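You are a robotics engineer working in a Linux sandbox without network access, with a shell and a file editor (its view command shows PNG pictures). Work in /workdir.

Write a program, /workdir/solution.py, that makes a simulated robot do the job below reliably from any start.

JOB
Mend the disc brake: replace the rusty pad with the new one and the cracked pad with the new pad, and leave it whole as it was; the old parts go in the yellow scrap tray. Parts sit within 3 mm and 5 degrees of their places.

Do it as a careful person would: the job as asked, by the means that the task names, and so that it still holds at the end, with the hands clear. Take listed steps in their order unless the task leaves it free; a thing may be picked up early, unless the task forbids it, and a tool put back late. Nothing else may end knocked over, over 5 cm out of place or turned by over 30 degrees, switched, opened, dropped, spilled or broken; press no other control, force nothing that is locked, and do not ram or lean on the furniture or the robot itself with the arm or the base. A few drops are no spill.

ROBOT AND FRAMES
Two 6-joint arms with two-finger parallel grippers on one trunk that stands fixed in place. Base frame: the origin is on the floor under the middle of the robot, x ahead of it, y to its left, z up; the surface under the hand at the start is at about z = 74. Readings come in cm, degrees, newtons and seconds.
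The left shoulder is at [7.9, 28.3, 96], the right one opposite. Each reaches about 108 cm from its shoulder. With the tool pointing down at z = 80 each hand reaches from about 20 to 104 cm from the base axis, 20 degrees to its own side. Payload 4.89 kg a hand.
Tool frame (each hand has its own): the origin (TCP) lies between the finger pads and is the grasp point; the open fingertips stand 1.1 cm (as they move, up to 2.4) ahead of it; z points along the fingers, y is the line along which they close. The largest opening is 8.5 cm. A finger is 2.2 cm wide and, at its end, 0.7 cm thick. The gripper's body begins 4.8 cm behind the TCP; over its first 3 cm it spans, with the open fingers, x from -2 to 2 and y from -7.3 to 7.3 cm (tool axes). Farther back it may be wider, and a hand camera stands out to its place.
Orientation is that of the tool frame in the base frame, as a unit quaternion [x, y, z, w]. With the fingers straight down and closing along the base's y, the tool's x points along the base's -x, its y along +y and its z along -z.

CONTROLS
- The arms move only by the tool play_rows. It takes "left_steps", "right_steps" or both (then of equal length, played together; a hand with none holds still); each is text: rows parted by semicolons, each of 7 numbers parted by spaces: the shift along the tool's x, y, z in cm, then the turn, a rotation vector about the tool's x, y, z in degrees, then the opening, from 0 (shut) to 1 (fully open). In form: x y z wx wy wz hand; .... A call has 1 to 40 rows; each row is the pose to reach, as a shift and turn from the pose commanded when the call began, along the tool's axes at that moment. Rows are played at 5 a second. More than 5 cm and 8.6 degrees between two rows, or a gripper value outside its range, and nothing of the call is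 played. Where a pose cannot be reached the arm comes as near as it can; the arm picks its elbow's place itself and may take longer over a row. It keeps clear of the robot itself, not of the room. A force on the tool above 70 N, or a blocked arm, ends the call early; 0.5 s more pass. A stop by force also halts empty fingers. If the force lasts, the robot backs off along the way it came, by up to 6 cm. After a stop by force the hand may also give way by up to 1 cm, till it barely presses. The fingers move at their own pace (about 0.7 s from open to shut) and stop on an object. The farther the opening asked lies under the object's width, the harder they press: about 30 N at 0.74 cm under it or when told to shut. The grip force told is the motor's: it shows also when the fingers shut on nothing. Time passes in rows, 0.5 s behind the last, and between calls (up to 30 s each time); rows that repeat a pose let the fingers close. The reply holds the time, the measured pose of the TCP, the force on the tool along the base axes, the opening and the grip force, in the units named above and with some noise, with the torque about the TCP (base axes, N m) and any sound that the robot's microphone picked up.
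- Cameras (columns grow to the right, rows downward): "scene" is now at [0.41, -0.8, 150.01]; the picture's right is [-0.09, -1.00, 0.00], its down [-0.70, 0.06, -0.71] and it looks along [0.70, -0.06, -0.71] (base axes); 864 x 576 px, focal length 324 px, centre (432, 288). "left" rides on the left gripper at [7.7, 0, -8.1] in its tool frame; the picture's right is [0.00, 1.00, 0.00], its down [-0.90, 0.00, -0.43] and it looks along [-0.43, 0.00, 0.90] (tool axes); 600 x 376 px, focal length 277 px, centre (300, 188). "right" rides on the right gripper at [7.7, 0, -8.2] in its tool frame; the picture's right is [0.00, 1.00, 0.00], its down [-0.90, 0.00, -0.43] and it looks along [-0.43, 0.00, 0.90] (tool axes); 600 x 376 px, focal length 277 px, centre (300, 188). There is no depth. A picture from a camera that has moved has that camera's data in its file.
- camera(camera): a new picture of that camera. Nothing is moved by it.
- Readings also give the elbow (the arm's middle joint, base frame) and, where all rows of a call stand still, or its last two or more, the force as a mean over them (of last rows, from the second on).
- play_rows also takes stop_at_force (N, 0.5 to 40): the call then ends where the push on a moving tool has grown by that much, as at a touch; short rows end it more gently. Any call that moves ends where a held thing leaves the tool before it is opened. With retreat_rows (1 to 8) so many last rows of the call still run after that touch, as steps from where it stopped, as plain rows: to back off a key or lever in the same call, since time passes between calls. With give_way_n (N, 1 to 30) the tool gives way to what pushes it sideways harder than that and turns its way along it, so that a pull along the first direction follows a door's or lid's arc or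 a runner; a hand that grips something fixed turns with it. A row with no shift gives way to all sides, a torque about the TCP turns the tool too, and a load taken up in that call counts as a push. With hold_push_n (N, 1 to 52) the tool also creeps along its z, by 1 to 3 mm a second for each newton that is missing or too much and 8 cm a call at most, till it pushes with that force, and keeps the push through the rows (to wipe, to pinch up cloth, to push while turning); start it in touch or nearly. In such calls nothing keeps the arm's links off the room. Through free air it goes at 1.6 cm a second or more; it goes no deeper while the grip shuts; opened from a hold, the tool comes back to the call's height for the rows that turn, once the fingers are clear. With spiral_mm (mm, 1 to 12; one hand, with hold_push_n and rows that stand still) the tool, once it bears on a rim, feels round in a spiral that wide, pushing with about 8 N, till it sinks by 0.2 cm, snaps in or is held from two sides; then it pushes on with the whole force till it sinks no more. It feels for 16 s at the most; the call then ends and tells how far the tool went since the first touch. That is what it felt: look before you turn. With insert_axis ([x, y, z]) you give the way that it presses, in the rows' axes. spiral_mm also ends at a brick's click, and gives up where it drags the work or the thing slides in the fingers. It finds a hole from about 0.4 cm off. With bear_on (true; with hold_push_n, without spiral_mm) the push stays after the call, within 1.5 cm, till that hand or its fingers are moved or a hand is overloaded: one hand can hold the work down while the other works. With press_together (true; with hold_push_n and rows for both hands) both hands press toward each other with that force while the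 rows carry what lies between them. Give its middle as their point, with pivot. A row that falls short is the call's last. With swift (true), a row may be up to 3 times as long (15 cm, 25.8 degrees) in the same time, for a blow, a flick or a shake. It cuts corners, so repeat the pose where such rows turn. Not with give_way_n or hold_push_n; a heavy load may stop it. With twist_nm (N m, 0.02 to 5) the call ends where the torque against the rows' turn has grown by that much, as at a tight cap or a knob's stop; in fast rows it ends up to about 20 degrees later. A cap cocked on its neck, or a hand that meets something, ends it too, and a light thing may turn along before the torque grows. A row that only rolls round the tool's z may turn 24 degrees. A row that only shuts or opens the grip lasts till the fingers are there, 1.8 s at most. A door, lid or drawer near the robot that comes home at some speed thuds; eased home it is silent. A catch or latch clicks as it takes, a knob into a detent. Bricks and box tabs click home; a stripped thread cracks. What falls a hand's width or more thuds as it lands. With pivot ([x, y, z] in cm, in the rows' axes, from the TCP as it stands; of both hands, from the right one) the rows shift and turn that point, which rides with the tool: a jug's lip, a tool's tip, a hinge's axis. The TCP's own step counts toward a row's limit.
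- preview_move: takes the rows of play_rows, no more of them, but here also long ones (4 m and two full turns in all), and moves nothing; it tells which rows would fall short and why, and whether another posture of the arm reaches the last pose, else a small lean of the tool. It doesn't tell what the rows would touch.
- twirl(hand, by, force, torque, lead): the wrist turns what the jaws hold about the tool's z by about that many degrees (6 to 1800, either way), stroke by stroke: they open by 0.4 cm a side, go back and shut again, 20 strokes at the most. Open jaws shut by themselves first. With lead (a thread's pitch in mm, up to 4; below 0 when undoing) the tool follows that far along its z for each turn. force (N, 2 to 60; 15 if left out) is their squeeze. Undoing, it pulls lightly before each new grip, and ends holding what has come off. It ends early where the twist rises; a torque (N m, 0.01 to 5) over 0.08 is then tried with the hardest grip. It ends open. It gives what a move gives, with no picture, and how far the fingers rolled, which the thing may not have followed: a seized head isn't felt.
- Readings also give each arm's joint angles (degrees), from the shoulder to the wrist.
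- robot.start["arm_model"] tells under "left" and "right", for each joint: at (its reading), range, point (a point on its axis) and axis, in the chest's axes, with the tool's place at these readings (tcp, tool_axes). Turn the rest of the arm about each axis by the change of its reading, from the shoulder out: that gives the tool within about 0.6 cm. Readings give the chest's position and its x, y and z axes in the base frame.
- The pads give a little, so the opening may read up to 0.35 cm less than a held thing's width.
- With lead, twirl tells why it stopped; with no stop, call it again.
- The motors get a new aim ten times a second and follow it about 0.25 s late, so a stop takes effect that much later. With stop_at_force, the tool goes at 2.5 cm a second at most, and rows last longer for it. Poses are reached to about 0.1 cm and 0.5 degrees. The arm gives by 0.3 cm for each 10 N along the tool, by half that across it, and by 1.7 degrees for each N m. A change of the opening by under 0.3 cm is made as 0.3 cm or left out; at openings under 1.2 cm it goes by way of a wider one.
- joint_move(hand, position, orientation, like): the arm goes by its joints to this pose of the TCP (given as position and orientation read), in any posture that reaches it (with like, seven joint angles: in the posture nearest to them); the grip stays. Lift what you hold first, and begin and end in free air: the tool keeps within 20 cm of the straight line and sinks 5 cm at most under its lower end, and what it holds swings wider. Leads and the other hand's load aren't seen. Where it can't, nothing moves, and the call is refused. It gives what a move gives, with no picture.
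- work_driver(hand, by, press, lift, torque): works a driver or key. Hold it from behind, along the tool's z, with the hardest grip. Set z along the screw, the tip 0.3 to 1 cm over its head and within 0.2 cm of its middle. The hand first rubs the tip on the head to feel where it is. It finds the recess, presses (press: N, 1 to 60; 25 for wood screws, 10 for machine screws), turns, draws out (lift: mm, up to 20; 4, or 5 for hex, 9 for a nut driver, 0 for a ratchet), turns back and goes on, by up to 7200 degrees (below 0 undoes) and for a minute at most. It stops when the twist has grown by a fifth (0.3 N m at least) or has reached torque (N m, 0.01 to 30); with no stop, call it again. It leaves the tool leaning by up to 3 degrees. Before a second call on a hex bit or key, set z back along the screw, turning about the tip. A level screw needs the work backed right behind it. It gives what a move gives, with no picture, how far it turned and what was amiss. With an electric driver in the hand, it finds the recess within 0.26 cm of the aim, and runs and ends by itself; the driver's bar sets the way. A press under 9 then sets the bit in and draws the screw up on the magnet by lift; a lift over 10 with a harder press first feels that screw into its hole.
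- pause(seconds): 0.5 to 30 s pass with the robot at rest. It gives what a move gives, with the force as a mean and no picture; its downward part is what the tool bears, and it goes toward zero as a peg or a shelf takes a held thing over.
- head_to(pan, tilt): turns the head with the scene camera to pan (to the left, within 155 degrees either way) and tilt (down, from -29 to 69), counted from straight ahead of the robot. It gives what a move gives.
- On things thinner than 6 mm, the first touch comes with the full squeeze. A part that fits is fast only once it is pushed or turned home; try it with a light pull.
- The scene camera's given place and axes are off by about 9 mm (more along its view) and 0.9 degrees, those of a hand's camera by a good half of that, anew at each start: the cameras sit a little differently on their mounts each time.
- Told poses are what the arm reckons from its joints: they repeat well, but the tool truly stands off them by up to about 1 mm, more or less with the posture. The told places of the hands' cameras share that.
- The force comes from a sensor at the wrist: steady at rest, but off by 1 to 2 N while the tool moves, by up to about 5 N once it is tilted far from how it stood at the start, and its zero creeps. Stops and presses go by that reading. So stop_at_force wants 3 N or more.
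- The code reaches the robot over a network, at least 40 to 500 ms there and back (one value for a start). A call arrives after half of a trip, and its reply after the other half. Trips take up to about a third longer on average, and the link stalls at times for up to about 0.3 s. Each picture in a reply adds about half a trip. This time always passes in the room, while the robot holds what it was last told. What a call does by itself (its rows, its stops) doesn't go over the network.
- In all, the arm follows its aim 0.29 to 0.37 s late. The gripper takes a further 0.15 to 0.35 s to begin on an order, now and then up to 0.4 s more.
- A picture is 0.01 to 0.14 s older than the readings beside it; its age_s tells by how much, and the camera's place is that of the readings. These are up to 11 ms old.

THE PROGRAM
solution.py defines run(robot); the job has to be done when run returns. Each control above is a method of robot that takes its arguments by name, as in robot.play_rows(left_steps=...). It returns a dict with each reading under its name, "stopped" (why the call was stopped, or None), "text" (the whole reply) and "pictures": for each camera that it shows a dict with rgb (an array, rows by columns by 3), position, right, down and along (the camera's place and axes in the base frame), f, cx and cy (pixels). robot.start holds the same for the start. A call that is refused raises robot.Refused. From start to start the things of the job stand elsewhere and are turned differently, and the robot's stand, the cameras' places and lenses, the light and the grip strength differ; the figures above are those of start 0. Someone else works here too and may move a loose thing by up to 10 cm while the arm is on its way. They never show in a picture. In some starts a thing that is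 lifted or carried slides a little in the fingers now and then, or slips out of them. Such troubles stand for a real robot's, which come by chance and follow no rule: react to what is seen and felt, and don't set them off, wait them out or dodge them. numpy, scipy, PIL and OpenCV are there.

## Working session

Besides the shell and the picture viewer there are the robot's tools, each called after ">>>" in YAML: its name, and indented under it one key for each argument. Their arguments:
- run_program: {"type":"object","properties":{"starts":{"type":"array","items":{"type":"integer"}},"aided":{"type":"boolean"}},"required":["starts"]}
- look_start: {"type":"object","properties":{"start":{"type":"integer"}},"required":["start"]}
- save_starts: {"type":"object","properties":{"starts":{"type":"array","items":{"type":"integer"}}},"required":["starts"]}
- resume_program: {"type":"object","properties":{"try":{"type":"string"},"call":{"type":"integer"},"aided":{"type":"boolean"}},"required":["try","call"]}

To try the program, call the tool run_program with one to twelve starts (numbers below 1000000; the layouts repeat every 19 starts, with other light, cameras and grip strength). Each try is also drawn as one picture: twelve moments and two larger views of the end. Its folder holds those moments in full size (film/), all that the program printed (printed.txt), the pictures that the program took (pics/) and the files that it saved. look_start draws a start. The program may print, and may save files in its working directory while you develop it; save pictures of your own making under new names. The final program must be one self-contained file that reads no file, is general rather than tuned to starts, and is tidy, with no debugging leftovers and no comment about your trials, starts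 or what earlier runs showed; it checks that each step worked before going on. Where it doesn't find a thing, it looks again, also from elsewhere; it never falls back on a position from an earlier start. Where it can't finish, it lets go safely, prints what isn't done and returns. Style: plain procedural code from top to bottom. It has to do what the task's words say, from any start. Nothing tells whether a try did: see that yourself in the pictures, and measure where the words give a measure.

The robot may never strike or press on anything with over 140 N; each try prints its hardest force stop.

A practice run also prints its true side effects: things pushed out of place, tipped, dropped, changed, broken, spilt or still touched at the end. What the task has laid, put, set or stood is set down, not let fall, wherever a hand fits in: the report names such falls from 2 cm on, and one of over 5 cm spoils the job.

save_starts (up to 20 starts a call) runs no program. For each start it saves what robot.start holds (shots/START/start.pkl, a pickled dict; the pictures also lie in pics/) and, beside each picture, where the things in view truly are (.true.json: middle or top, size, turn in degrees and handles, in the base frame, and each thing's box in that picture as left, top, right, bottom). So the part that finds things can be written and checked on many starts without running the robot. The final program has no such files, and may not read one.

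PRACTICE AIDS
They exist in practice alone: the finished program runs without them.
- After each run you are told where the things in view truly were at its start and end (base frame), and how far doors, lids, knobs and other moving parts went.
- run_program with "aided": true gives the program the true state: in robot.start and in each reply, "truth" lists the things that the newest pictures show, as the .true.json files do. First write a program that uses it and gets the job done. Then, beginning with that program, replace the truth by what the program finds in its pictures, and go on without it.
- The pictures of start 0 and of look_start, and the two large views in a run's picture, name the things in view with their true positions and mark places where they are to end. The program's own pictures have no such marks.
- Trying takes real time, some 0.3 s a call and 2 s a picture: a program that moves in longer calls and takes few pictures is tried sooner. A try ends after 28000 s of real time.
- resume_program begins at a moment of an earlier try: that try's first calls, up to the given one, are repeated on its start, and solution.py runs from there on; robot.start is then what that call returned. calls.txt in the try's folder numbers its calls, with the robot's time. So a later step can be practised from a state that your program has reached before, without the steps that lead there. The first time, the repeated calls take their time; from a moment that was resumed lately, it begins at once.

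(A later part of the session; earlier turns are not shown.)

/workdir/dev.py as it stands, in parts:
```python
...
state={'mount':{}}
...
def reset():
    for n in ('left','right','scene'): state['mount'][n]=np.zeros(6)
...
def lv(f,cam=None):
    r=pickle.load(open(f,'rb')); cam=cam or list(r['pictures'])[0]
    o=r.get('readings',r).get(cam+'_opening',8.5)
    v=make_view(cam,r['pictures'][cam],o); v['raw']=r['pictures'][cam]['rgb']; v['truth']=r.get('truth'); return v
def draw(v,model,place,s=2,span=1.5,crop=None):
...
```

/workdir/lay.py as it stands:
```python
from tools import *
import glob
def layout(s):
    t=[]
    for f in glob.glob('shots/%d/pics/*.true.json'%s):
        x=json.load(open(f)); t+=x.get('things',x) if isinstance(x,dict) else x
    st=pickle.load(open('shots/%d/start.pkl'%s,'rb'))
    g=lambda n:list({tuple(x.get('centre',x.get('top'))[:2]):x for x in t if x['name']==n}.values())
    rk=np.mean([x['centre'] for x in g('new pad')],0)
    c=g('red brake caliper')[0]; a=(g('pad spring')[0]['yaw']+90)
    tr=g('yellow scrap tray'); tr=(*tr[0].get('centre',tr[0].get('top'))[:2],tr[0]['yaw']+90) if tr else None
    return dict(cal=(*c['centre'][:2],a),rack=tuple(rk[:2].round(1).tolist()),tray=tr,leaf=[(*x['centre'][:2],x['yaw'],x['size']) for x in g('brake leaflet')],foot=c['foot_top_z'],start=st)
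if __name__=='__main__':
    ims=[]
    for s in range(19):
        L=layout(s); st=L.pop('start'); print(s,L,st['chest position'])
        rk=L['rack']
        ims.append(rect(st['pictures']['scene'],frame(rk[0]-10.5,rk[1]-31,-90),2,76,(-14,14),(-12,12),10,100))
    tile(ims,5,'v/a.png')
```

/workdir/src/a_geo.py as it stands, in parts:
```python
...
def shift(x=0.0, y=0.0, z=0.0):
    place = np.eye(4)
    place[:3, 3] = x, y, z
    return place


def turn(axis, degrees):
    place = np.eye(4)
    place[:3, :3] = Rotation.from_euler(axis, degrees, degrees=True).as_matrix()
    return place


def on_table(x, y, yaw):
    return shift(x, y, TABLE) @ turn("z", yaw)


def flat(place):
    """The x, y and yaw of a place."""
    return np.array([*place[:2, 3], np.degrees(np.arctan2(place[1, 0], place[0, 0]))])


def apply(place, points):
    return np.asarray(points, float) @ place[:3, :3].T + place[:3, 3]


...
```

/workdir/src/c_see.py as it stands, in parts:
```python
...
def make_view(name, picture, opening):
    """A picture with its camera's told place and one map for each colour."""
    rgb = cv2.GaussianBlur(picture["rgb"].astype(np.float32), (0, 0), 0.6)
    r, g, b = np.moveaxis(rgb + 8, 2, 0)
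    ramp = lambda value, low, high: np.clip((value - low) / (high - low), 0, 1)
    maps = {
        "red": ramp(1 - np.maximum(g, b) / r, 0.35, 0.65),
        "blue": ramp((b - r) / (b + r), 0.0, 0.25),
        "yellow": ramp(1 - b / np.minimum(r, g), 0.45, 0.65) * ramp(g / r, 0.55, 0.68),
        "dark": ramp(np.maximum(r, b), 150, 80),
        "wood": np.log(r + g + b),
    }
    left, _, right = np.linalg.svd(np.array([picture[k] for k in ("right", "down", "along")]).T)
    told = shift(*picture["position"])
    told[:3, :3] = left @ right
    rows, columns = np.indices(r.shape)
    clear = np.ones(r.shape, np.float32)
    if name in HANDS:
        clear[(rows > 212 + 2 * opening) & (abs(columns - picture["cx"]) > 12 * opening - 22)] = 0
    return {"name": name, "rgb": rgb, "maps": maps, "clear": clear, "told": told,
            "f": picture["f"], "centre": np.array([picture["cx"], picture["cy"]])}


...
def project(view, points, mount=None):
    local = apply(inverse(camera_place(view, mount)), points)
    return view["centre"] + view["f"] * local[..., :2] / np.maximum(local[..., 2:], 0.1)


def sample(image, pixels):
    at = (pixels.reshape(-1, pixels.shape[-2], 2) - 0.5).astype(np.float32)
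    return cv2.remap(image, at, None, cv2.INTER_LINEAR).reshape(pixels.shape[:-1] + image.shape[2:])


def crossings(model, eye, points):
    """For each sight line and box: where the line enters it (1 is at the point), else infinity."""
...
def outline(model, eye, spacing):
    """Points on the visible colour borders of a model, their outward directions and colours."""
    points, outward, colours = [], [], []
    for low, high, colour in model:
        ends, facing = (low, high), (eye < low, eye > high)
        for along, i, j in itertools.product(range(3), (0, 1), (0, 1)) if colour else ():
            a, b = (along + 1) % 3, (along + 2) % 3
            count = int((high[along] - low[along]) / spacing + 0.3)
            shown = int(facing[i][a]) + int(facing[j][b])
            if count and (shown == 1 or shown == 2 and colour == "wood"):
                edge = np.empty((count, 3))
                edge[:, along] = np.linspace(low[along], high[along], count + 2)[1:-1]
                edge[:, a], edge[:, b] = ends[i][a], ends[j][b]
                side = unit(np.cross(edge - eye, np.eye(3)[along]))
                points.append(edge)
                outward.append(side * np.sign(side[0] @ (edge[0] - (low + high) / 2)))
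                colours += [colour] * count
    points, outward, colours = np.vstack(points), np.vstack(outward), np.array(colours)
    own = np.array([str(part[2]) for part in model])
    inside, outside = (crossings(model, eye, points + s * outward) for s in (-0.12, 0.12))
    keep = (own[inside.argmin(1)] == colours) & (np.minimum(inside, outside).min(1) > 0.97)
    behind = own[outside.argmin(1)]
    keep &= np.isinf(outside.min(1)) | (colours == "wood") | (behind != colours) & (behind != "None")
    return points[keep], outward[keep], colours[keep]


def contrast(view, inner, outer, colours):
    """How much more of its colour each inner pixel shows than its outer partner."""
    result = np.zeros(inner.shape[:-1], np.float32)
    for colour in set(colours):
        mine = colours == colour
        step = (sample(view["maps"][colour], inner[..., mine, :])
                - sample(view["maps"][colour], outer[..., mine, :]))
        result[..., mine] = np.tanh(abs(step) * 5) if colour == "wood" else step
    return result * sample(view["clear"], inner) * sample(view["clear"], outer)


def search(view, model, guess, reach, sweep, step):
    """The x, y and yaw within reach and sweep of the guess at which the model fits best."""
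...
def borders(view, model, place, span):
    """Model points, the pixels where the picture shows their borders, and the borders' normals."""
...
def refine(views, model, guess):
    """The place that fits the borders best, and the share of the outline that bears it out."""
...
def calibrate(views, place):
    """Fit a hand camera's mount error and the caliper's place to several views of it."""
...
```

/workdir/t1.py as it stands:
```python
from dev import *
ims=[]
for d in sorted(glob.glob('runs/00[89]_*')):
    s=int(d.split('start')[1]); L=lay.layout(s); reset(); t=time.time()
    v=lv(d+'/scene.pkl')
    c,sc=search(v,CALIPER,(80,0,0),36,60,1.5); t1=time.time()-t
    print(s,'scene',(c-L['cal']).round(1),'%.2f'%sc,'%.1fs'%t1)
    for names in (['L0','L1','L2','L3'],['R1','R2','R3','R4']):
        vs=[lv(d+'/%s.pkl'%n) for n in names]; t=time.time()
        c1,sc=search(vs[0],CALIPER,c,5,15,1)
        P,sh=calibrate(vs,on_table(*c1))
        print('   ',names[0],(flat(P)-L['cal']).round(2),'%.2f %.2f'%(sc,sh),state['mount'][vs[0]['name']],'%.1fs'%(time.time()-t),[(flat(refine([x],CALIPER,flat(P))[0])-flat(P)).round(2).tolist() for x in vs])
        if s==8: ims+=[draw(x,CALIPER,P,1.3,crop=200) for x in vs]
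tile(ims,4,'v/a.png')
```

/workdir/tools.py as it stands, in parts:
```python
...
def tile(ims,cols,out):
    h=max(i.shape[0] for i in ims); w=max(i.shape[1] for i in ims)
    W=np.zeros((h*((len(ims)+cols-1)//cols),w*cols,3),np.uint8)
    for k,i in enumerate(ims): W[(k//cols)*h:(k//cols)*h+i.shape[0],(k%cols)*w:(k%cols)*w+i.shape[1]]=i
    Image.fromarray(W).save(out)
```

View /workdir/v/a.png

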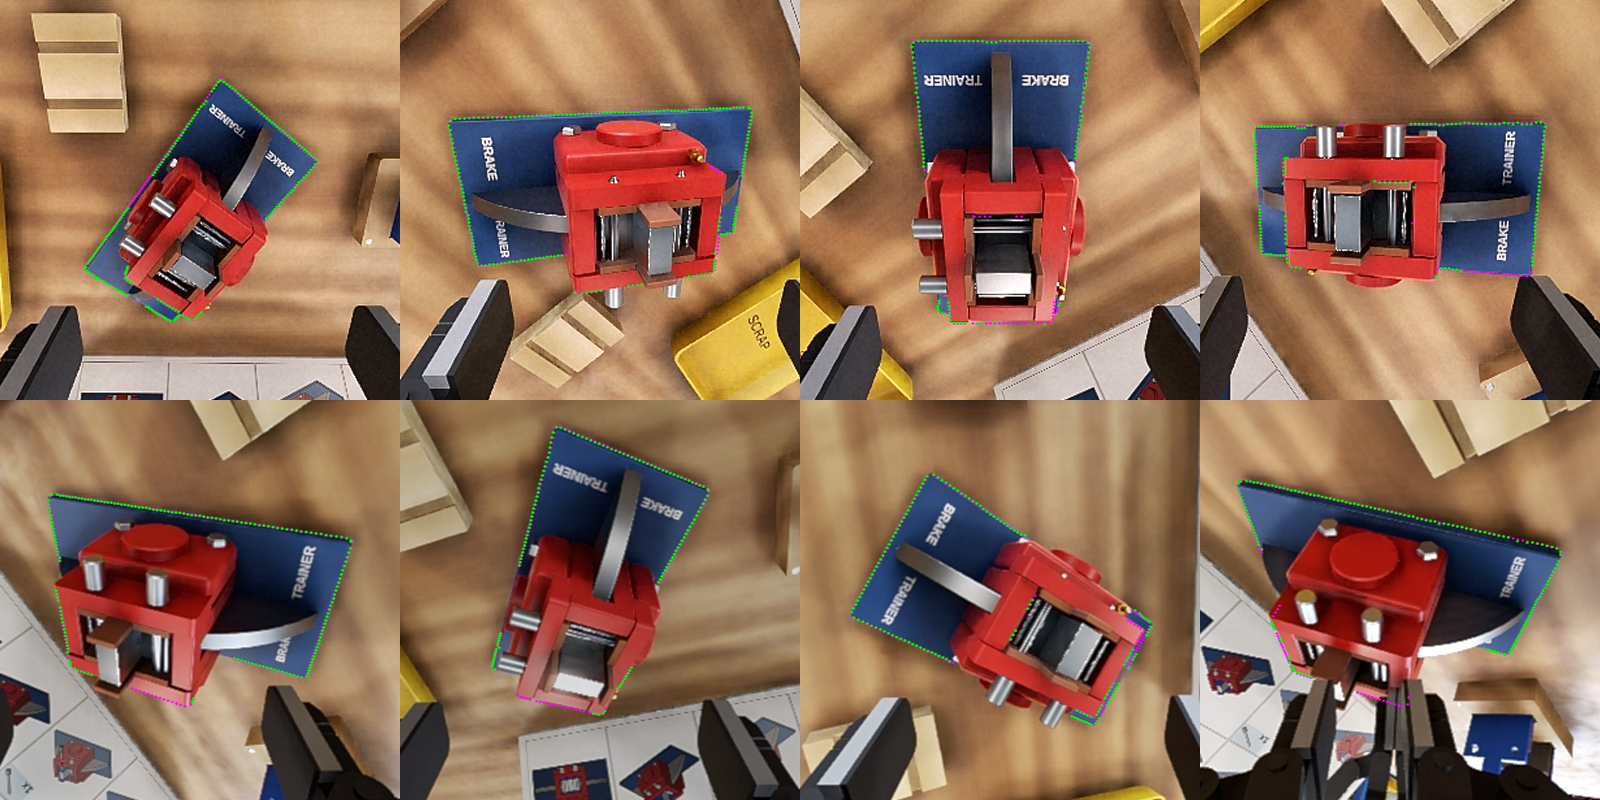

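```bash
cd /workdir && cat > t2.py <<'EOF'
from dev import *
import sys
sets=[]
for d in sorted(glob.glob('runs/00[89]_*')):
    s=int(d.split('start')[1]); L=lay.layout(s); reset()
    for names in (['L0','L1','L2','L3'],['R1','R2','R3','R4']):
        vs=[lv(d+'/%s.pkl'%n) for n in names]
        P,sh=calibrate(vs,on_table(*L['cal']))
        F=[borders(v,CALIPER,P,2.5) for v in vs]
        for v in vs:
            for k in ('rgb','maps','clear','raw'): v.pop(k)
        sets.append((s,L['cal'],vs,F,np.r_[flat(P),state['mount'][vs[0]['name']]]))
faces=[(0,CALIPER[0][1][0]),(1,CALIPER[0][1][1]),(2,CALIPER[0][1][2]),(0,CALIPER[1][1][0]),(1,CALIPER[2][1][1]),(2,CALIPER[1][1][2]),(0,CALIPER[4][0][0]),(1,CALIPER[2][0][1]),(2,0)]
def move(P,d):
    Q=P.copy()
    for (ax,val),dd in zip(faces,d):
        m=abs(abs(P[:,ax])-val)<1e-6; Q[m,ax]+=dd*(np.sign(P[m,ax]) if val else 1)
    return Q
def res1(S,x,d,lens):
    out=[]
    for v,f in zip(S[2],S[3]):
        uv=project(v,apply(on_table(*x[:3]),move(f[0],d)),x[3:9])-v['centre']
        uv=uv*(1+x[9]/100+x[10]/100*(uv**2).sum(1)[:,None]/300**2)+v['centre']
        out.append(((uv-f[1])*f[2]).sum(1)+d[-1])
    return np.concatenate(out+[x[9:]*(.05 if lens else 100)])
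for lens in (0,1):
    from scipy.sparse import lil_matrix
    x0=np.r_[np.zeros(10),np.concatenate([np.r_[S[4],0,0] for S in sets])]
    def res(x): return np.concatenate([res1(S,x[10+11*i:21+11*i],x[:10],lens) for i,S in enumerate(sets)]+[x[8:9]*1000])
    n=[len(res1(S,x0[10:21],x0[:10],lens)) for S in sets]; sp=lil_matrix((sum(n)+1,len(x0)),dtype=int); sp[:,:10]=1; o=0
    for i,k in enumerate(n): sp[o:o+k,10+11*i:21+11*i]=1; o+=k
    r=least_squares(res,x0,jac_sparsity=sp,loss='cauchy',f_scale=.5,x_scale='jac',max_nfev=40,tr_options=dict(atol=1e-10,btol=1e-10))
    print('lens',lens,'faces',[(f,round(float(f[1]+d),3)) for f,d in zip(faces,r.x)],r.x[9],'med',np.median(abs(r.fun)),np.median(abs(res(x0))))
    for i,S in enumerate(sets):
        x=r.x[10+11*i:21+11*i]; print(S[0],S[2][0]['name'],x[:3]-S[1],x[3:9],x[9:],round(S[2][0]['f'],1))
EOF
time python t2.py
```

```text
lens 0 faces [((0, np.float64(11.2)), 11.238), ((1, np.float64(5.6)), 5.594), ((2, np.float64(0.8)), 0.796), ((0, np.float64(4.5)), 4.528), ((1, np.float64(3.3)), 3.392), ((2, np.float64(9.3)), 9.172), ((0, np.float64(3.2)), 3.173), ((1, np.float64(2.12)), 2.126), ((2, 0), 0.078)] -0.05229357496180343 med 0.21725776898595114 0.2707073241472323
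1 left [ 0.17 -0.1  -0.84] [ 0.48 -0.31 -0.63 -0.22  0.22  0.73] [-0. -0.] 277.2
1 right [ 0.01 -0.08 -0.07] [ 0.25  0.08 -0.92  0.07 -0.49 -0.17] [ 0. -0.] 277.2
11 left [-0.06 -0.08  0.13] [ 0.16 -0.08 -0.61 -0.21  0.   -0.28] [ 0. -0.] 277.2
11 right [-0.1   0.05  0.47] [-0.21 -0.73 -0.06 -0.38 -0.85  0.13] [-0. -0.] 277.2
15 left [ 0.07  0.07 -0.09] [-0.22 -0.06  0.68  0.29  0.18 -0.27] [-0.  0.] 277.2
15 right [-0.05 -0.02 -0.28] [0.14 0.03 0.45 0.57 0.01 0.21] [-0. -0.] 277.2
16 left [-0.09  0.03  0.4 ] [-0.4  -0.64  0.28 -0.42  0.11 -0.35] [-0.  0.] 277.2
16 right [-0.02  0.18 -0.44] [ 0.33  0.24 -0.16 -0.54 -0.22  0.58] [ 0. -0.] 277.2
2 left [-0.01 -0.19 -0.6 ] [-0.87 -0.08  1.07 -0.55 -0.3  -0.15] [0. 0.] 277.2
2 right [-0.13 -0.04 -0.67] [ 0.49  0.36 -0.82 -0.87 -0.28 -0.07] [ 0. -0.] 277.2
5 left [ 0.09  0.08 -0.19] [-0.08  0.09 -1.37 -0.12  0.34  1.09] [-0. -0.] 277.2
5 right [-0.01  0.01 -0.15] [ 0.41 -0.49 -0.23  0.58 -0.47  0.33] [ 0. -0.] 277.2
7 left [0.21 0.04 0.04] [ 0.1  -0.22  0.03 -0.45 -0.12  0.3 ] [0. 0.] 277.2
7 right [0.06 0.04 0.23] [ 0.13 -0.37 -1.15  0.32 -0.02 -0.09] [ 0. -0.] 277.2
8 left [ 0.02  0.05 -0.76] [-0.7   0.09  0.22 -0.48  0.09  0.66] [0. 0.] 277.2
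8 right [-0.06 -0.07 -0.5 ] [ 0.65  0.33 -0.73 -0.31  0.26  0.75] [ 0. -0.] 277.2
9 left [ 0.03  0.03 -0.6 ] [ 0.22  0.07 -0.92  0.02 -0.06 -0.17] [-0.  0.] 277.2
9 right [ 0.01  0.06 -1.1 ] [ 0.06 -0.03 -0.34  0.24 -0.61  0.23] [ 0. -0.] 277.2
lens 1 faces [((0, np.float64(11.2)), 11.239), ((1, np.float64(5.6)), 5.597), ((2, np.float64(0.8)), 0.786), ((0, np.float64(4.5)), 4.53), ((1, np.float64(3.3)), 3.392), ((2, np.float64(9.3)), 9.155), ((0, np.float64(3.2)), 3.141), ((1, np.float64(2.12)), 2.118), ((2, 0), 0.066)] -0.15995980684051395 med 0.2126859063966714 0.2707073241472323
1 left [ 0.17 -0.11 -0.83] [ 0.47 -0.31 -0.42 -0.21  0.23  0.71] [-0.44 -1.28] 277.2
1 right [-0.01 -0.08 -0.19] [ 0.27  0.05 -0.77  0.03 -0.53 -0.04] [ 0.02 -2.64] 277.2
11 left [-0.07 -0.09  0.19] [ 0.14 -0.07 -0.4  -0.2   0.02 -0.33] [-0.21 -2.48] 277.2
11 right [-0.11  0.06  0.4 ] [-0.18 -0.74 -0.04 -0.39 -0.91  0.23] [ 0.34 -1.75] 277.2
15 left [ 0.08  0.07 -0.09] [-0.22 -0.08  0.78  0.28  0.18 -0.28] [-0.19 -0.11] 277.2
15 right [-0.06 -0.01 -0.35] [ 0.16  0.01  0.43  0.56 -0.02  0.29] [ 0.45 -1.38] 277.2
16 left [-0.08  0.03  0.41] [-0.41 -0.65  0.43 -0.42  0.13 -0.36] [-0.43  0.24] 277.2
16 right [-0.03  0.18 -0.51] [ 0.34  0.22 -0.16 -0.57 -0.22  0.63] [ 0.46 -1.78] 277.2
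2 left [-0.01 -0.19 -0.67] [-0.86 -0.11  0.85 -0.6  -0.31 -0.08] [0.89 0.62] 277.2
2 right [-0.13 -0.03 -0.71] [ 0.5   0.36 -0.99 -0.87 -0.29 -0.03] [ 0.95 -0.68] 277.2
5 left [ 0.1   0.07 -0.1 ] [-0.09  0.09 -0.99 -0.11  0.37  1.01] [-1.   -1.17] 277.2
5 right [-0.02  0.01 -0.16] [ 0.44 -0.5  -0.26  0.55 -0.5   0.36] [ 0.63 -2.22] 277.2
7 left [0.21 0.03 0.02] [ 0.1  -0.23 -0.01 -0.45 -0.13  0.31] [0.29 0.09] 277.2
7 right [0.06 0.05 0.19] [ 0.13 -0.38 -1.25  0.31 -0.02 -0.04] [ 0.73 -1.23] 277.2
8 left [ 0.03  0.04 -0.78] [-0.69  0.07  0.15 -0.49  0.08  0.67] [0.23 1.36] 277.2
8 right [-0.06 -0.06 -0.48] [ 0.65  0.32 -0.83 -0.32  0.28  0.74] [ 0.72 -1.01] 277.2
9 left [ 0.04  0.02 -0.64] [ 0.23  0.05 -0.96 -0.   -0.07 -0.12] [0.13 1.21] 277.2
9 right [ 0.01  0.08 -1.2 ] [ 0.07 -0.07 -0.56  0.17 -0.62  0.34] [ 1.4  -2.57] 277.2
real	0m28.792s
user	0m35.357s
sys	0m0.218s
```

```bash
cd /workdir
python - <<'EOF'
from dev import *
ims=[]
for f,c,r in [('010_start0/s4',(66.1,27,75.5),50),('010_start0/s5',(66.1,27,75.5),90),('015_start0/s0',(66.1,27,75.5),80),('011_start0/face',(66.1,27,75.5),45),('010_start0/s3r',(66.1,27,77.5),70),('010_start0/blocktop',(71,-4,76),130),('010_start0/blockfront',(71,-4,76),130),('011_start0/empty2',(71,-4,76),60)]:
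    v=lv('runs/'+f+'.pkl'); p=project(v,np.array([c]))[0].astype(int); p=np.clip(p,r,[600-r,376-r])
    ims.append(cv2.resize(v['raw'][p[1]-r:p[1]+r,p[0]-r:p[0]+r],(400,400),interpolation=cv2.INTER_CUBIC))
tile(ims,4,'v/a.png')
EOF
```

```text
(no output)
```

View /workdir/v/a.png

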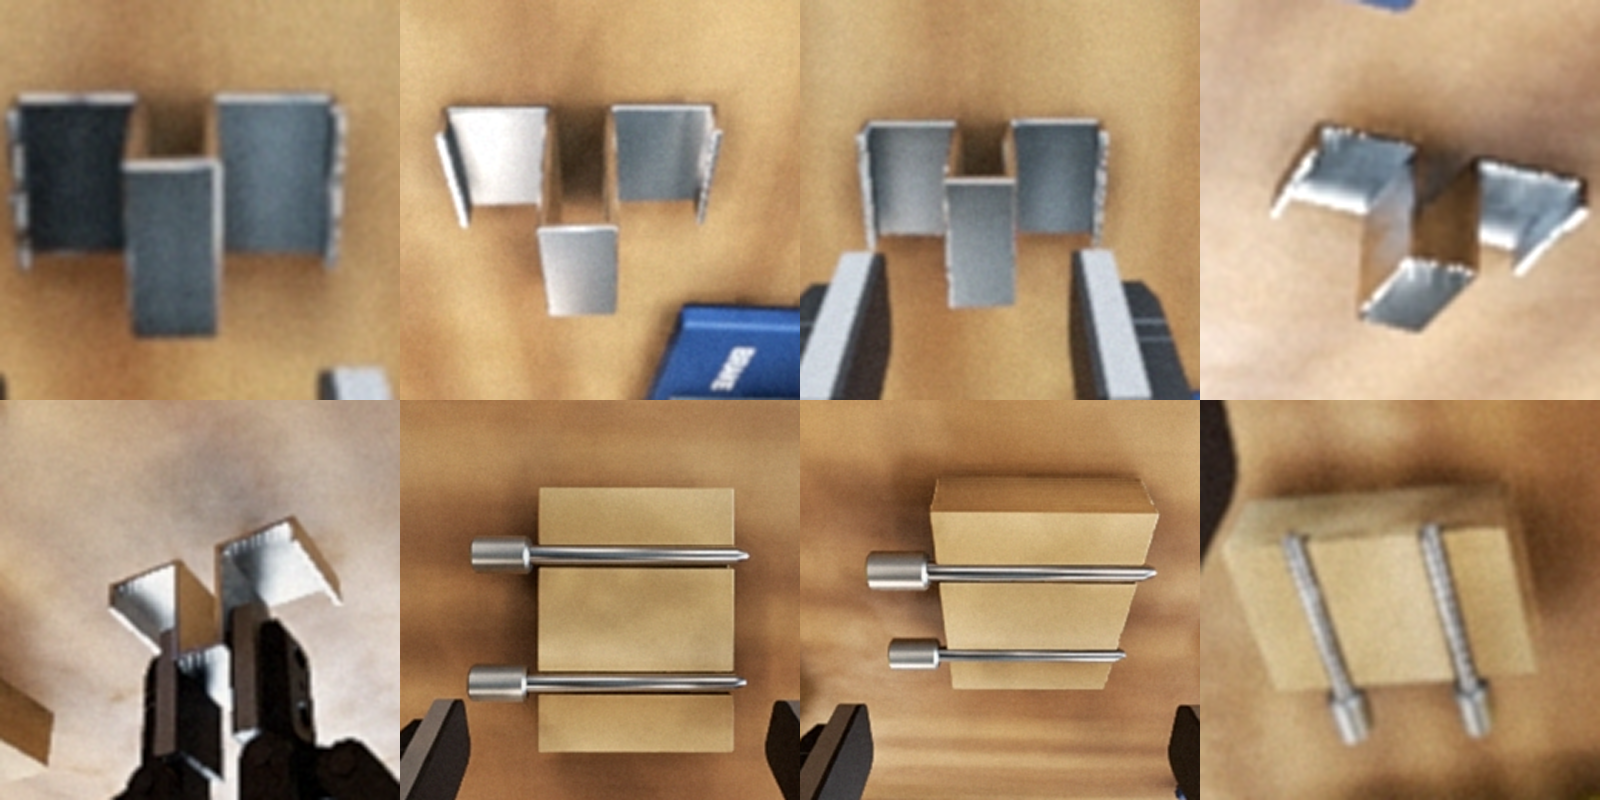

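```bash
cd /workdir && cat > src/b_models.py <<'EOF'
# ---------------------------------------------------------------- the things

def box(x, y, z, colour=None):
    """A box by its spans; a single number is a half width. Without colour it only hides."""
    spans = np.array([(-s, s) if np.isscalar(s) else sorted(s) for s in (x, y, z)], float)
    return spans[:, 0], spans[:, 1], colour


def placed(model, place):
    """The boxes of a model after a shift and whole quarter turns."""
    return [box(*apply(place, [low, high]).T, colour) for low, high, colour in model]


SIDES = (-1, 1)
CALIPER = [
    box(11.24, 5.6, (0.05, 0.8), "blue"),
    *[box(4.53, (s * 2.12, s * 3.39), (7.0, 9.2), "red") for s in SIDES],
    *[box((s * 3.16, s * 4.53), 2.12, (7.0, 9.2), "red") for s in SIDES],
    *[box(4.4, (s * 2.2, s * 4.6), (0.8, 7.0)) for s in SIDES],
    *[box((s * 3.3, s * 4.4), 2.2, (0.8, 7.0)) for s in SIDES],
    *[box(1.8, (s * 4.6, s * 5.6), (2.3, 6.0)) for s in SIDES],
    *[box((s * 1.4, s * 2.6), (-5.2, -3.4), (7.8, 9.0)) for s in SIDES],
    box(10.0, 0.6, (0.8, 3.0)), box(8.3, 0.6, (3.0, 5.2)), box(6.3, 0.6, (5.2, 6.8)),
    box(0.9, 2.1, (9.3, 11.5)),
]
PAD = [
    box(3.1, 0.25, (0, 6.5), "blue"), box(0.9, 0.25, (6.5, 8.7), "blue"),
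    box(2.9, (-1.15, -0.25), (0.1, 5.0), "dark"),
]
IN_RACK = {s: shift(0, s * 3.35, 0.58) @ turn("z", 90 - s * 90) for s in SIDES}
RACK = [box(4.5, 6.0, (0, 2.0)), *placed(PAD, IN_RACK[-1]), *placed(PAD, IN_RACK[1])]
BLOCK = [box(x, 3.1, (0, 2.0), "wood") for x in ((-4.2, -2.33), (-1.67, 1.67), (2.33, 4.2))]
TRAY = [
    box(8.8, 6.8, (0, 0.4), "yellow"),
    *[box((s * 8.7, s * (8.9 + w)), 6.9 + w, z, "yellow") for s in SIDES for w, z in ((0, (0, 2.7)), (0.6, (2.7, 3)))],
    *[box(8.9 + w, (s * 6.7, s * (6.9 + w)), z, "yellow") for s in SIDES for w, z in ((0, (0, 2.7)), (0.6, (2.7, 3)))],
]
SPRING = [
    box(0.7, 1.5, (3.05, 3.2), "steel"),
    *[box((s * 0.6, s * 2.75), 1.5, (0, 0.15), "steel") for s in SIDES],
    *[box((s * 2.65, s * 2.8), 1.5, (0, 0.8), "steel") for s in SIDES],
]
PIN = [box(0.45, (-1.8, 0), 0.4, "steel"), box(0.2, (0, 6.7), 0.15, "steel")]


EOF
python - <<'EOF'
s=open('src/c_see.py').read()
s=s.replace('''        "dark": ramp''','''        "steel": ramp(np.log(r / b), 0.5, 0.25) * ramp(np.log(r / b), -0.7, -0.4) * ramp(r + g + b, 60, 110),
        "dark": ramp''')
open('src/c_see.py','w').write(s)
EOF
cat > t3.py <<'EOF'
from dev import *
ims=[]
for s in range(19):
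    L=lay.layout(s); reset(); v=lv('shots/%d/start.pkl'%s,'scene'); rk=np.r_[L['rack'],0]
    o=''
    for nm,M,g,re,sw,st,tr in (('cal',CALIPER,(80,0,0),36,60,1.5,L['cal']),('rack',RACK,(84,20,0),25,20,.7,rk),('tray',TRAY,(80,-15,0),30,90,1.5,L['tray']),('blk',BLOCK,(74,-8,0),18,10,.4,rk+[-10.5,-31,0])):
        t=time.time(); c,sc=search(v,M,g,re,sw,st); o+=' %s %s %.2f %.1fs'%(nm,(c-tr).round(1),sc,time.time()-t)
    print(s,o)
EOF
python t3.py
```

```text
0  cal [0.8 1.3 0. ] 0.52 0.3s rack [0.4 1.3 3.5] 0.62 0.3s tray [-0.4  1.5 -0.4] 0.52 0.6s blk [-0.2  1.1  0. ] 0.73 0.9s
1  cal [ 1.3 -0.6 -1.1] 0.56 0.2s rack [ 0.7 -0.5  0. ] 0.71 0.2s tray [ 0.4 -0.4 -0.8] 0.47 0.4s blk [ 0.2 -0.5  0. ] 0.79 0.9s
2  cal [ 0.7 -1.   1.1] 0.64 0.2s rack [-0.4 -1.2  0. ] 0.65 0.2s tray [-0.3 -1.  -0.9] 0.60 0.4s blk [ 0.4 -0.9  0. ] 0.74 0.7s
3  cal [-1.4  0.2 -1.6] 0.51 0.2s rack [-1.6  0.2  0. ] 0.63 0.2s tray [-3.3  1.2 -3.2] 0.48 0.4s blk [11.  14.3  2.8] 0.75 0.7s
4  cal [ 4.4 -0.3 -0.4] 0.66 0.3s rack [4.2 0.3 0. ] 0.67 0.3s tray [ 3.4 -0.9  0. ] 0.69 0.5s blk [8.6 8.1 7.1] 0.75 0.9s
5  cal [-0.6  1.6  0.3] 0.61 0.3s rack [-1.   1.8  0. ] 0.50 0.3s tray [-1.2  2.2 -1. ] 0.67 0.5s blk [-1.   1.9  0. ] 0.78 0.8s
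6  cal [1.  0.1 0.7] 0.62 0.2s rack [-0.3 -0.1  0. ] 0.63 0.2s tray [ 0.4 -0.3 -0.7] 0.59 0.4s blk [ 3.2 13.5 -7.1] 0.72 0.7s
7  cal [0.4 2.2 1. ] 0.48 0.2s rack [-0.7  2.2  3.5] 0.60 0.2s tray [-0.7  1.9 -0.7] 0.55 0.5s blk [-0.2  1.7  0. ] 0.74 0.7s
8  cal [ 2.  -0.9  1.2] 0.71 0.3s rack [ 1.7 -0.6  0. ] 0.73 0.3s tray [ 1.4 -1.2 -0.9] 0.70 0.5s blk [ 9.4 10.5  0. ] 0.75 0.9s
9  cal [-1.3  1.3  1.6] 0.45 0.2s rack [-2.8  0.8  3.5] 0.56 0.2s tray [-2.   2.  -0.4] 0.41 0.5s blk [16.  -8.3  7.1] 0.80 0.8s
10  cal [5.  0.8 1.6] 0.74 0.3s rack [4.7 1.2 0. ] 0.65 0.3s tray [ 4.6  0.  -1.5] 0.49 0.5s blk [4.6 0.3 0. ] 0.75 0.7s
11  cal [ 3.5  0.1 -0.7] 0.56 0.2s rack [3.3 0.7 0. ] 0.65 0.2s tray [ 2.1 -0.1 -2.9] 0.57 0.4s blk [2.6 0.1 0. ] 0.74 0.7s
12  cal [2.4 0.4 0. ] 0.68 0.2s rack [1.8 1.2 0. ] 0.70 0.2s tray [ 2.2 -0.5  0.5] 0.61 0.4s blk [ 7.8 14.9  0. ] 0.77 0.9s
13  cal [-0.6  1.3  2.4] 0.50 0.2s rack [-1.8  1.1  3.5] 0.61 0.2s tray [-1.3  1.3  0.1] 0.49 0.5s blk [-1.   7.3  0. ] 0.79 0.8s
14  cal [ 2.4  1.2 -0.4] 0.63 0.2s rack [2.2 1.4 0. ] 0.64 0.2s tray [ 1.7  0.6 -1.1] 0.72 0.4s blk [-4.2 16.5  7.1] 0.74 0.7s
15  cal [-0.9  0.7 -0. ] 0.57 0.2s rack [-1.5  0.9  0. ] 0.69 0.2s tray [-1.6  0.8 -1.3] 0.59 0.5s blk [-1.6  0.7  0. ] 0.75 0.9s
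16  cal [ 1.8 -0.2 -0.3] 0.57 0.2s rack [ 1.3 -0.6  0. ] 0.66 0.2s tray [ 0.7 -0.4 -1.2] 0.55 0.4s blk [ 1.2 -0.3  0. ] 0.80 0.8s
17  cal [1.9 3.2 0.4] 0.63 0.3s rack [1.5 3.5 0. ] 0.68 0.3s tray [ 1.3  3.  -0.9] 0.73 0.5s blk [11.  13.3  7.1] 0.78 0.8s
18  cal [-0.6  0.7  0.4] 0.52 0.3s rack [-1.7  0.3  0. ] 0.65 0.3s tray [-1.6  0.8 -0.2] 0.63 0.5s blk [-1.   0.7  0. ] 0.82 0.9s
```

```bash
cd /workdir && python - <<'EOF'
s=open('src/c_see.py').read()
s=s.replace('''        "wood": np.log(r + g + b),
''','''        "wood": ramp(np.log(r / b), 0.15, 0.3) * ramp(g / r, 0.55, 0.65) * ramp(r, 70, 110) * ramp(b / g, 0.4, 0.5),
''')
s=s.replace('''"rgb": rgb, "maps": maps,''','''"rgb": rgb, "maps": maps, "light": np.log(g),''')
old=s[s.index("        step = (sample(view[\"maps\"]"):s.index("    return result * sample")]
new='''        here, there = inner[..., mine, :], outer[..., mine, :]
        step = sample(view["maps"][colour], here)
        if colour == "wood":
            step *= np.tanh(6 * abs(sample(view["light"], here) - sample(view["light"], there)))
        else:
            step -= sample(view["maps"][colour], there)
        result[..., mine] = step
'''
s=s.replace(old,new)
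open('src/c_see.py','w').write(s)
EOF
cat > t3.py <<'EOF'
from dev import *
ims=[]
o=''
for s in range(19):
    L=lay.layout(s); reset(); v=lv('shots/%d/start.pkl'%s,'scene'); rk=np.r_[L['rack'],0]
    c,sc=search(v,BLOCK,(74,-8,0),18,10,.4); o+=' %d %s %.2f;'%(s,(c-rk-[-10.5,-31,0]).round(1),sc)
print(o)
for d in sorted(glob.glob('runs/00[89]_*')):
    s=int(d.split('start')[1]); L=lay.layout(s); reset(); rk=np.r_[L['rack'],0]
    for names in (['L0','L1','L2','L3'],['R1','R2','R3','R4']):
        vs=[lv(d+'/%s.pkl'%n) for n in names]
        calibrate(vs,on_table(*L['cal']))
        for n,v in zip(names,vs):
            for nm,M,tr,st in (('rack',RACK,rk,.4),('tray',TRAY,np.array(L['tray']),1),('blk',BLOCK,rk+[-10.5,-31,0],.3)):
                p=project(v,apply(on_table(*tr),[[0,0,3]]))[0]
                if not(50<p[0]<550 and 35<p[1]<200): continue
                c,sc=search(v,M,tr+[1.3,-1.1,4],6,10,st); P,sh=refine([v],M,c)
                print(s,n,nm,(flat(P)-tr).round(2),'%.2f %.2f'%(sc,sh))
                if len(ims)<12 and s>1: ims.append(draw(v,M,P,2,crop=190))
tile(ims,4,'v/a.png')
EOF
python t3.py | sort -k3,3 -s
```

```text
 0 [-0.2  1.1  0. ] 0.78; 1 [ 0.2 -0.5  0. ] 0.82; 2 [ 0.4 -0.9  0. ] 0.78; 3 [-2.8  0.7 -2.8] 0.75; 4 [ 3.8 -0.3  0. ] 0.76; 5 [-1.4  1.5  0. ] 0.78; 6 [ 0.  -0.1  0. ] 0.76; 7 [-0.2  1.7  0. ] 0.78; 8 [ 1.  -0.7  0. ] 0.72; 9 [-2.   1.3  7.1] 0.77; 10 [4.6 0.3 0. ] 0.80; 11 [2.6 0.1 0. ] 0.76; 12 [3.  0.1 0. ] 0.72; 13 [-1.4  1.3  0. ] 0.83; 14 [2.2 0.9 0. ] 0.72; 15 [-1.6  0.7  0. ] 0.78; 16 [ 1.2 -0.3  0. ] 0.82; 17 [1.4 2.9 0. ] 0.79; 18 [-1.   0.7  0. ] 0.81;
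1 L0 blk [-0.04 -0.02 -0.49] 0.89 0.88
1 L3 blk [-0.04 -0.05 -0.3 ] 0.83 0.65
11 L0 blk [-0.25 -0.08  0.23] 0.73 0.77
11 L3 blk [-0.23 -0.1  -0.16] 0.89 0.69
15 L0 blk [-0.02  0.06  0.24] 0.87 0.83
16 L0 blk [-0.14  0.07  0.3 ] 0.83 0.78
16 L2 blk [-0.15  0.05  0.13] 0.82 0.78
16 R2 blk [-0.41  0.21 -0.8 ] 0.89 0.80
2 L0 blk [-0.09 -0.08  0.13] 0.87 0.82
2 L2 blk [-0.11 -0.08 -0.1 ] 0.81 0.74
2 R2 blk [-0.38 -0.02 -0.29] 0.88 0.78
5 L0 blk [-0.1   0.21 -0.49] 0.91 0.87
5 L3 blk [-0.05  0.17 -0.35] 0.89 0.70
5 R3 blk [-0.22  0.12 -0.52] 0.76 0.57
5 R4 blk [-0.2   0.02 -0.43] 0.69 0.79
7 L0 blk [ 0.03  0.14 -0.13] 0.74 0.83
8 L0 blk [-0.11  0.27 -0.58] 0.94 0.77
8 L2 blk [-0.08  0.33 -0.5 ] 0.80 0.78
8 R2 blk [-0.26  0.11 -0.41] 0.69 0.65
9 L0 blk [-0.02  0.02  0.02] 0.83 0.76
9 L2 blk [-0.01  0.01  0.17] 0.83 0.84
9 R2 blk [-0.21  0.2  -0.75] 0.81 0.75
1 L0 rack [ 0.22 -0.06 -0.63] 0.68 0.56
1 R3 rack [-0.03  0.11  0.21] 0.61 0.41
11 L0 rack [-0.27  0.01 -0.86] 0.63 0.39
11 L2 rack [-0.31 -0.19  2.69] 0.50 0.26
11 R3 rack [-0.29 -6.62 -0.58] 0.53 0.39
15 L0 rack [-0.04  0.16  0.54] 0.66 0.51
15 L2 rack [ 0.04  0.22 -0.01] 0.65 0.41
16 R3 rack [ 0.29  0.21 -0.07] 0.62 0.47
2 L0 rack [ 0.14 -0.05 -0.06] 0.52 0.56
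2 L2 rack [-0.01 -0.13  0.52] 0.66 0.45
2 R2 rack [-0.04  0.03  0.35] 0.58 0.48
5 L0 rack [ 0.26  0.24 -0.36] 0.67 0.63
5 R3 rack [0.28 0.37 0.13] 0.59 0.42
7 L0 rack [ 0.18  0.18 -0.43] 0.65 0.53
7 L2 rack [ 0.18  0.21 -0.15] 0.61 0.54
7 R2 rack [-0.02  0.18  0.05] 0.66 0.56
8 L0 rack [ 0.27  0.35 -0.54] 0.69 0.56
8 R2 rack [0.01 0.06 0.14] 0.40 0.59
9 L0 rack [0.09 0.08 0.17] 0.68 0.58
9 R2 rack [ 0.19  0.04 -0.04] 0.56 0.51
1 L0 tray [-0.09 -0.12 -0.45] 0.46 0.75
1 L2 tray [-0.09 -0.07 -0.54] 0.44 0.83
1 R2 tray [ 0.03 -0.48 -0.16] 0.28 0.80
11 L0 tray [-0.1  -0.26 -0.18] 0.57 0.70
7 L0 tray [ 0.08  0.01 -0.32] 0.54 0.80
8 L0 tray [-0.39  0.17 -0.64] 0.43 0.79
```

View /workdir/v/a.png

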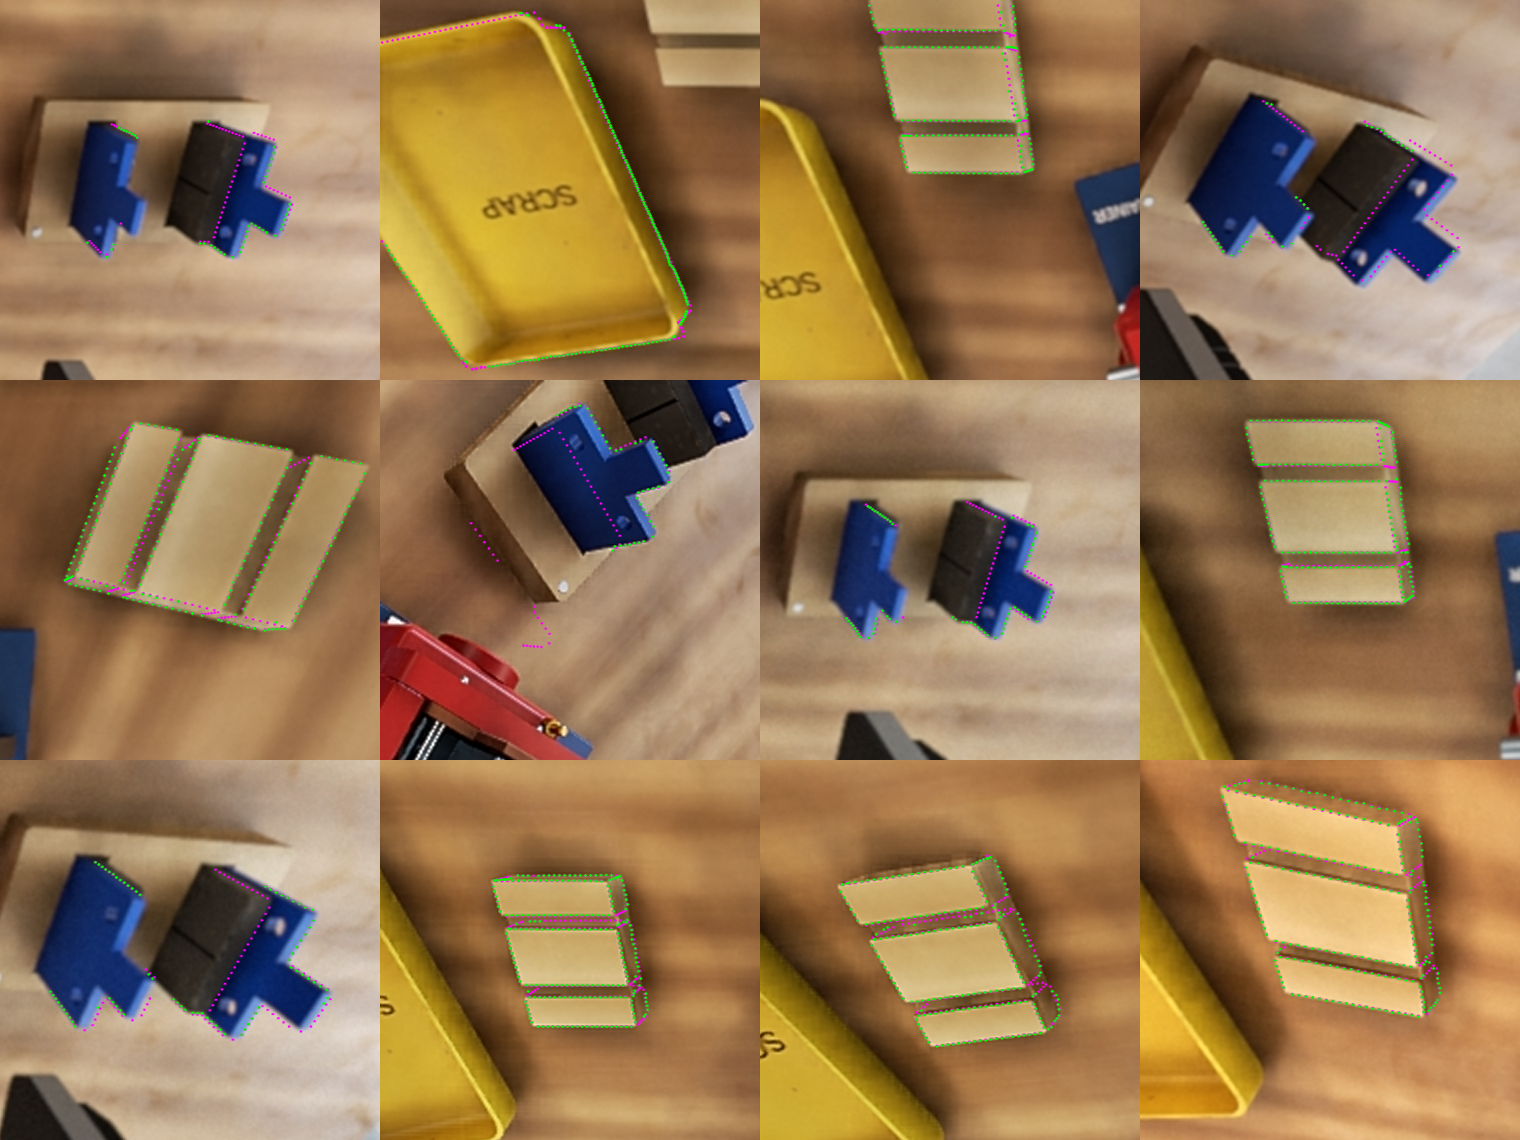

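```bash
cd /workdir && python - <<'EOF'
s=open('src/c_see.py').read()
s=s.replace('''    points, outward, colours = [], [], []
    for low, high, colour in model:
''','''    points, outward, owners = [], [], []
    for index, (low, high, colour) in enumerate(model):
''')
old=s[s.index("                colours += [colour] * count"):s.index("def contrast")]
new='''                owners += [index] * count
    points, outward = np.vstack(points), np.vstack(outward)
    palette = np.array([str(part[2]) for part in model])
    colours = palette[owners]
    inside, outside = (crossings(model, eye, points + s * outward) for s in (-0.1, 0.1))
    inside[np.arange(len(points)), owners] = outside[np.arange(len(points)), owners] = np.inf
    behind = palette[outside.argmin(1)]
    stands_out = np.isinf(outside.min(1)) | (behind != colours) & (behind != "None")
    keep = (np.minimum(inside, outside).min(1) > 0.985) & (stands_out | (colours == "wood"))
    return points[keep], outward[keep], colours[keep]


'''
s=s.replace(old,new)
open('src/c_see.py','w').write(s)
EOF
cat > t4.py <<'EOF'
from dev import *
vs=[lv('runs/002_start0/%s.pkl'%n) for n in ['top','top0','front','side1','side2','rack','rack2']]
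P,sh=calibrate(vs,on_table(79.2,14.1,-6)); print(flat(P),sh,state['mount'])
ims=[]
for f in ['002_start0/rack','002_start0/rack2','012_start0/r-1','013_start0/r-1','011_start0/empty','011_start0/left2']:
    v=lv('runs/'+f+'.pkl'); c,sc=search(v,RACK,(81,27,2),3,10,.4); P,sh=refine([v],RACK,c); print(f,flat(P),sc,sh); ims.append(draw(v,RACK,P,2.5,crop=260))
tile(ims,3,'v/a.png')
EOF
python t4.py
```

```text
[79.3  14.01 -5.82] 0.0 {'left': array([ 0.45, -0.03,  0.06,  0.17,  0.15,  0.42]), 'right': array([0., 0., 0., 0., 0., 0.]), 'scene': array([0., 0., 0., 0., 0., 0.])}
002_start0/rack [81.55 27.39 -0.15] 0.6668616 0.625
002_start0/rack2 [81.6  27.4  -0.15] 0.58533144 0.5747126436781609
012_start0/r-1 [81.17 27.39 -0.04] 0.53458023 0.4153213042101931
013_start0/r-1 [81.6  27.44  0.33] 0.6016987 0.44594594594594594
011_start0/empty [81.13 27.55 -6.35] 0.29946762 0.3102779573367809
011_start0/left2 [81.48 27.47  0.84] 0.6223709 0.5447154471544715
```

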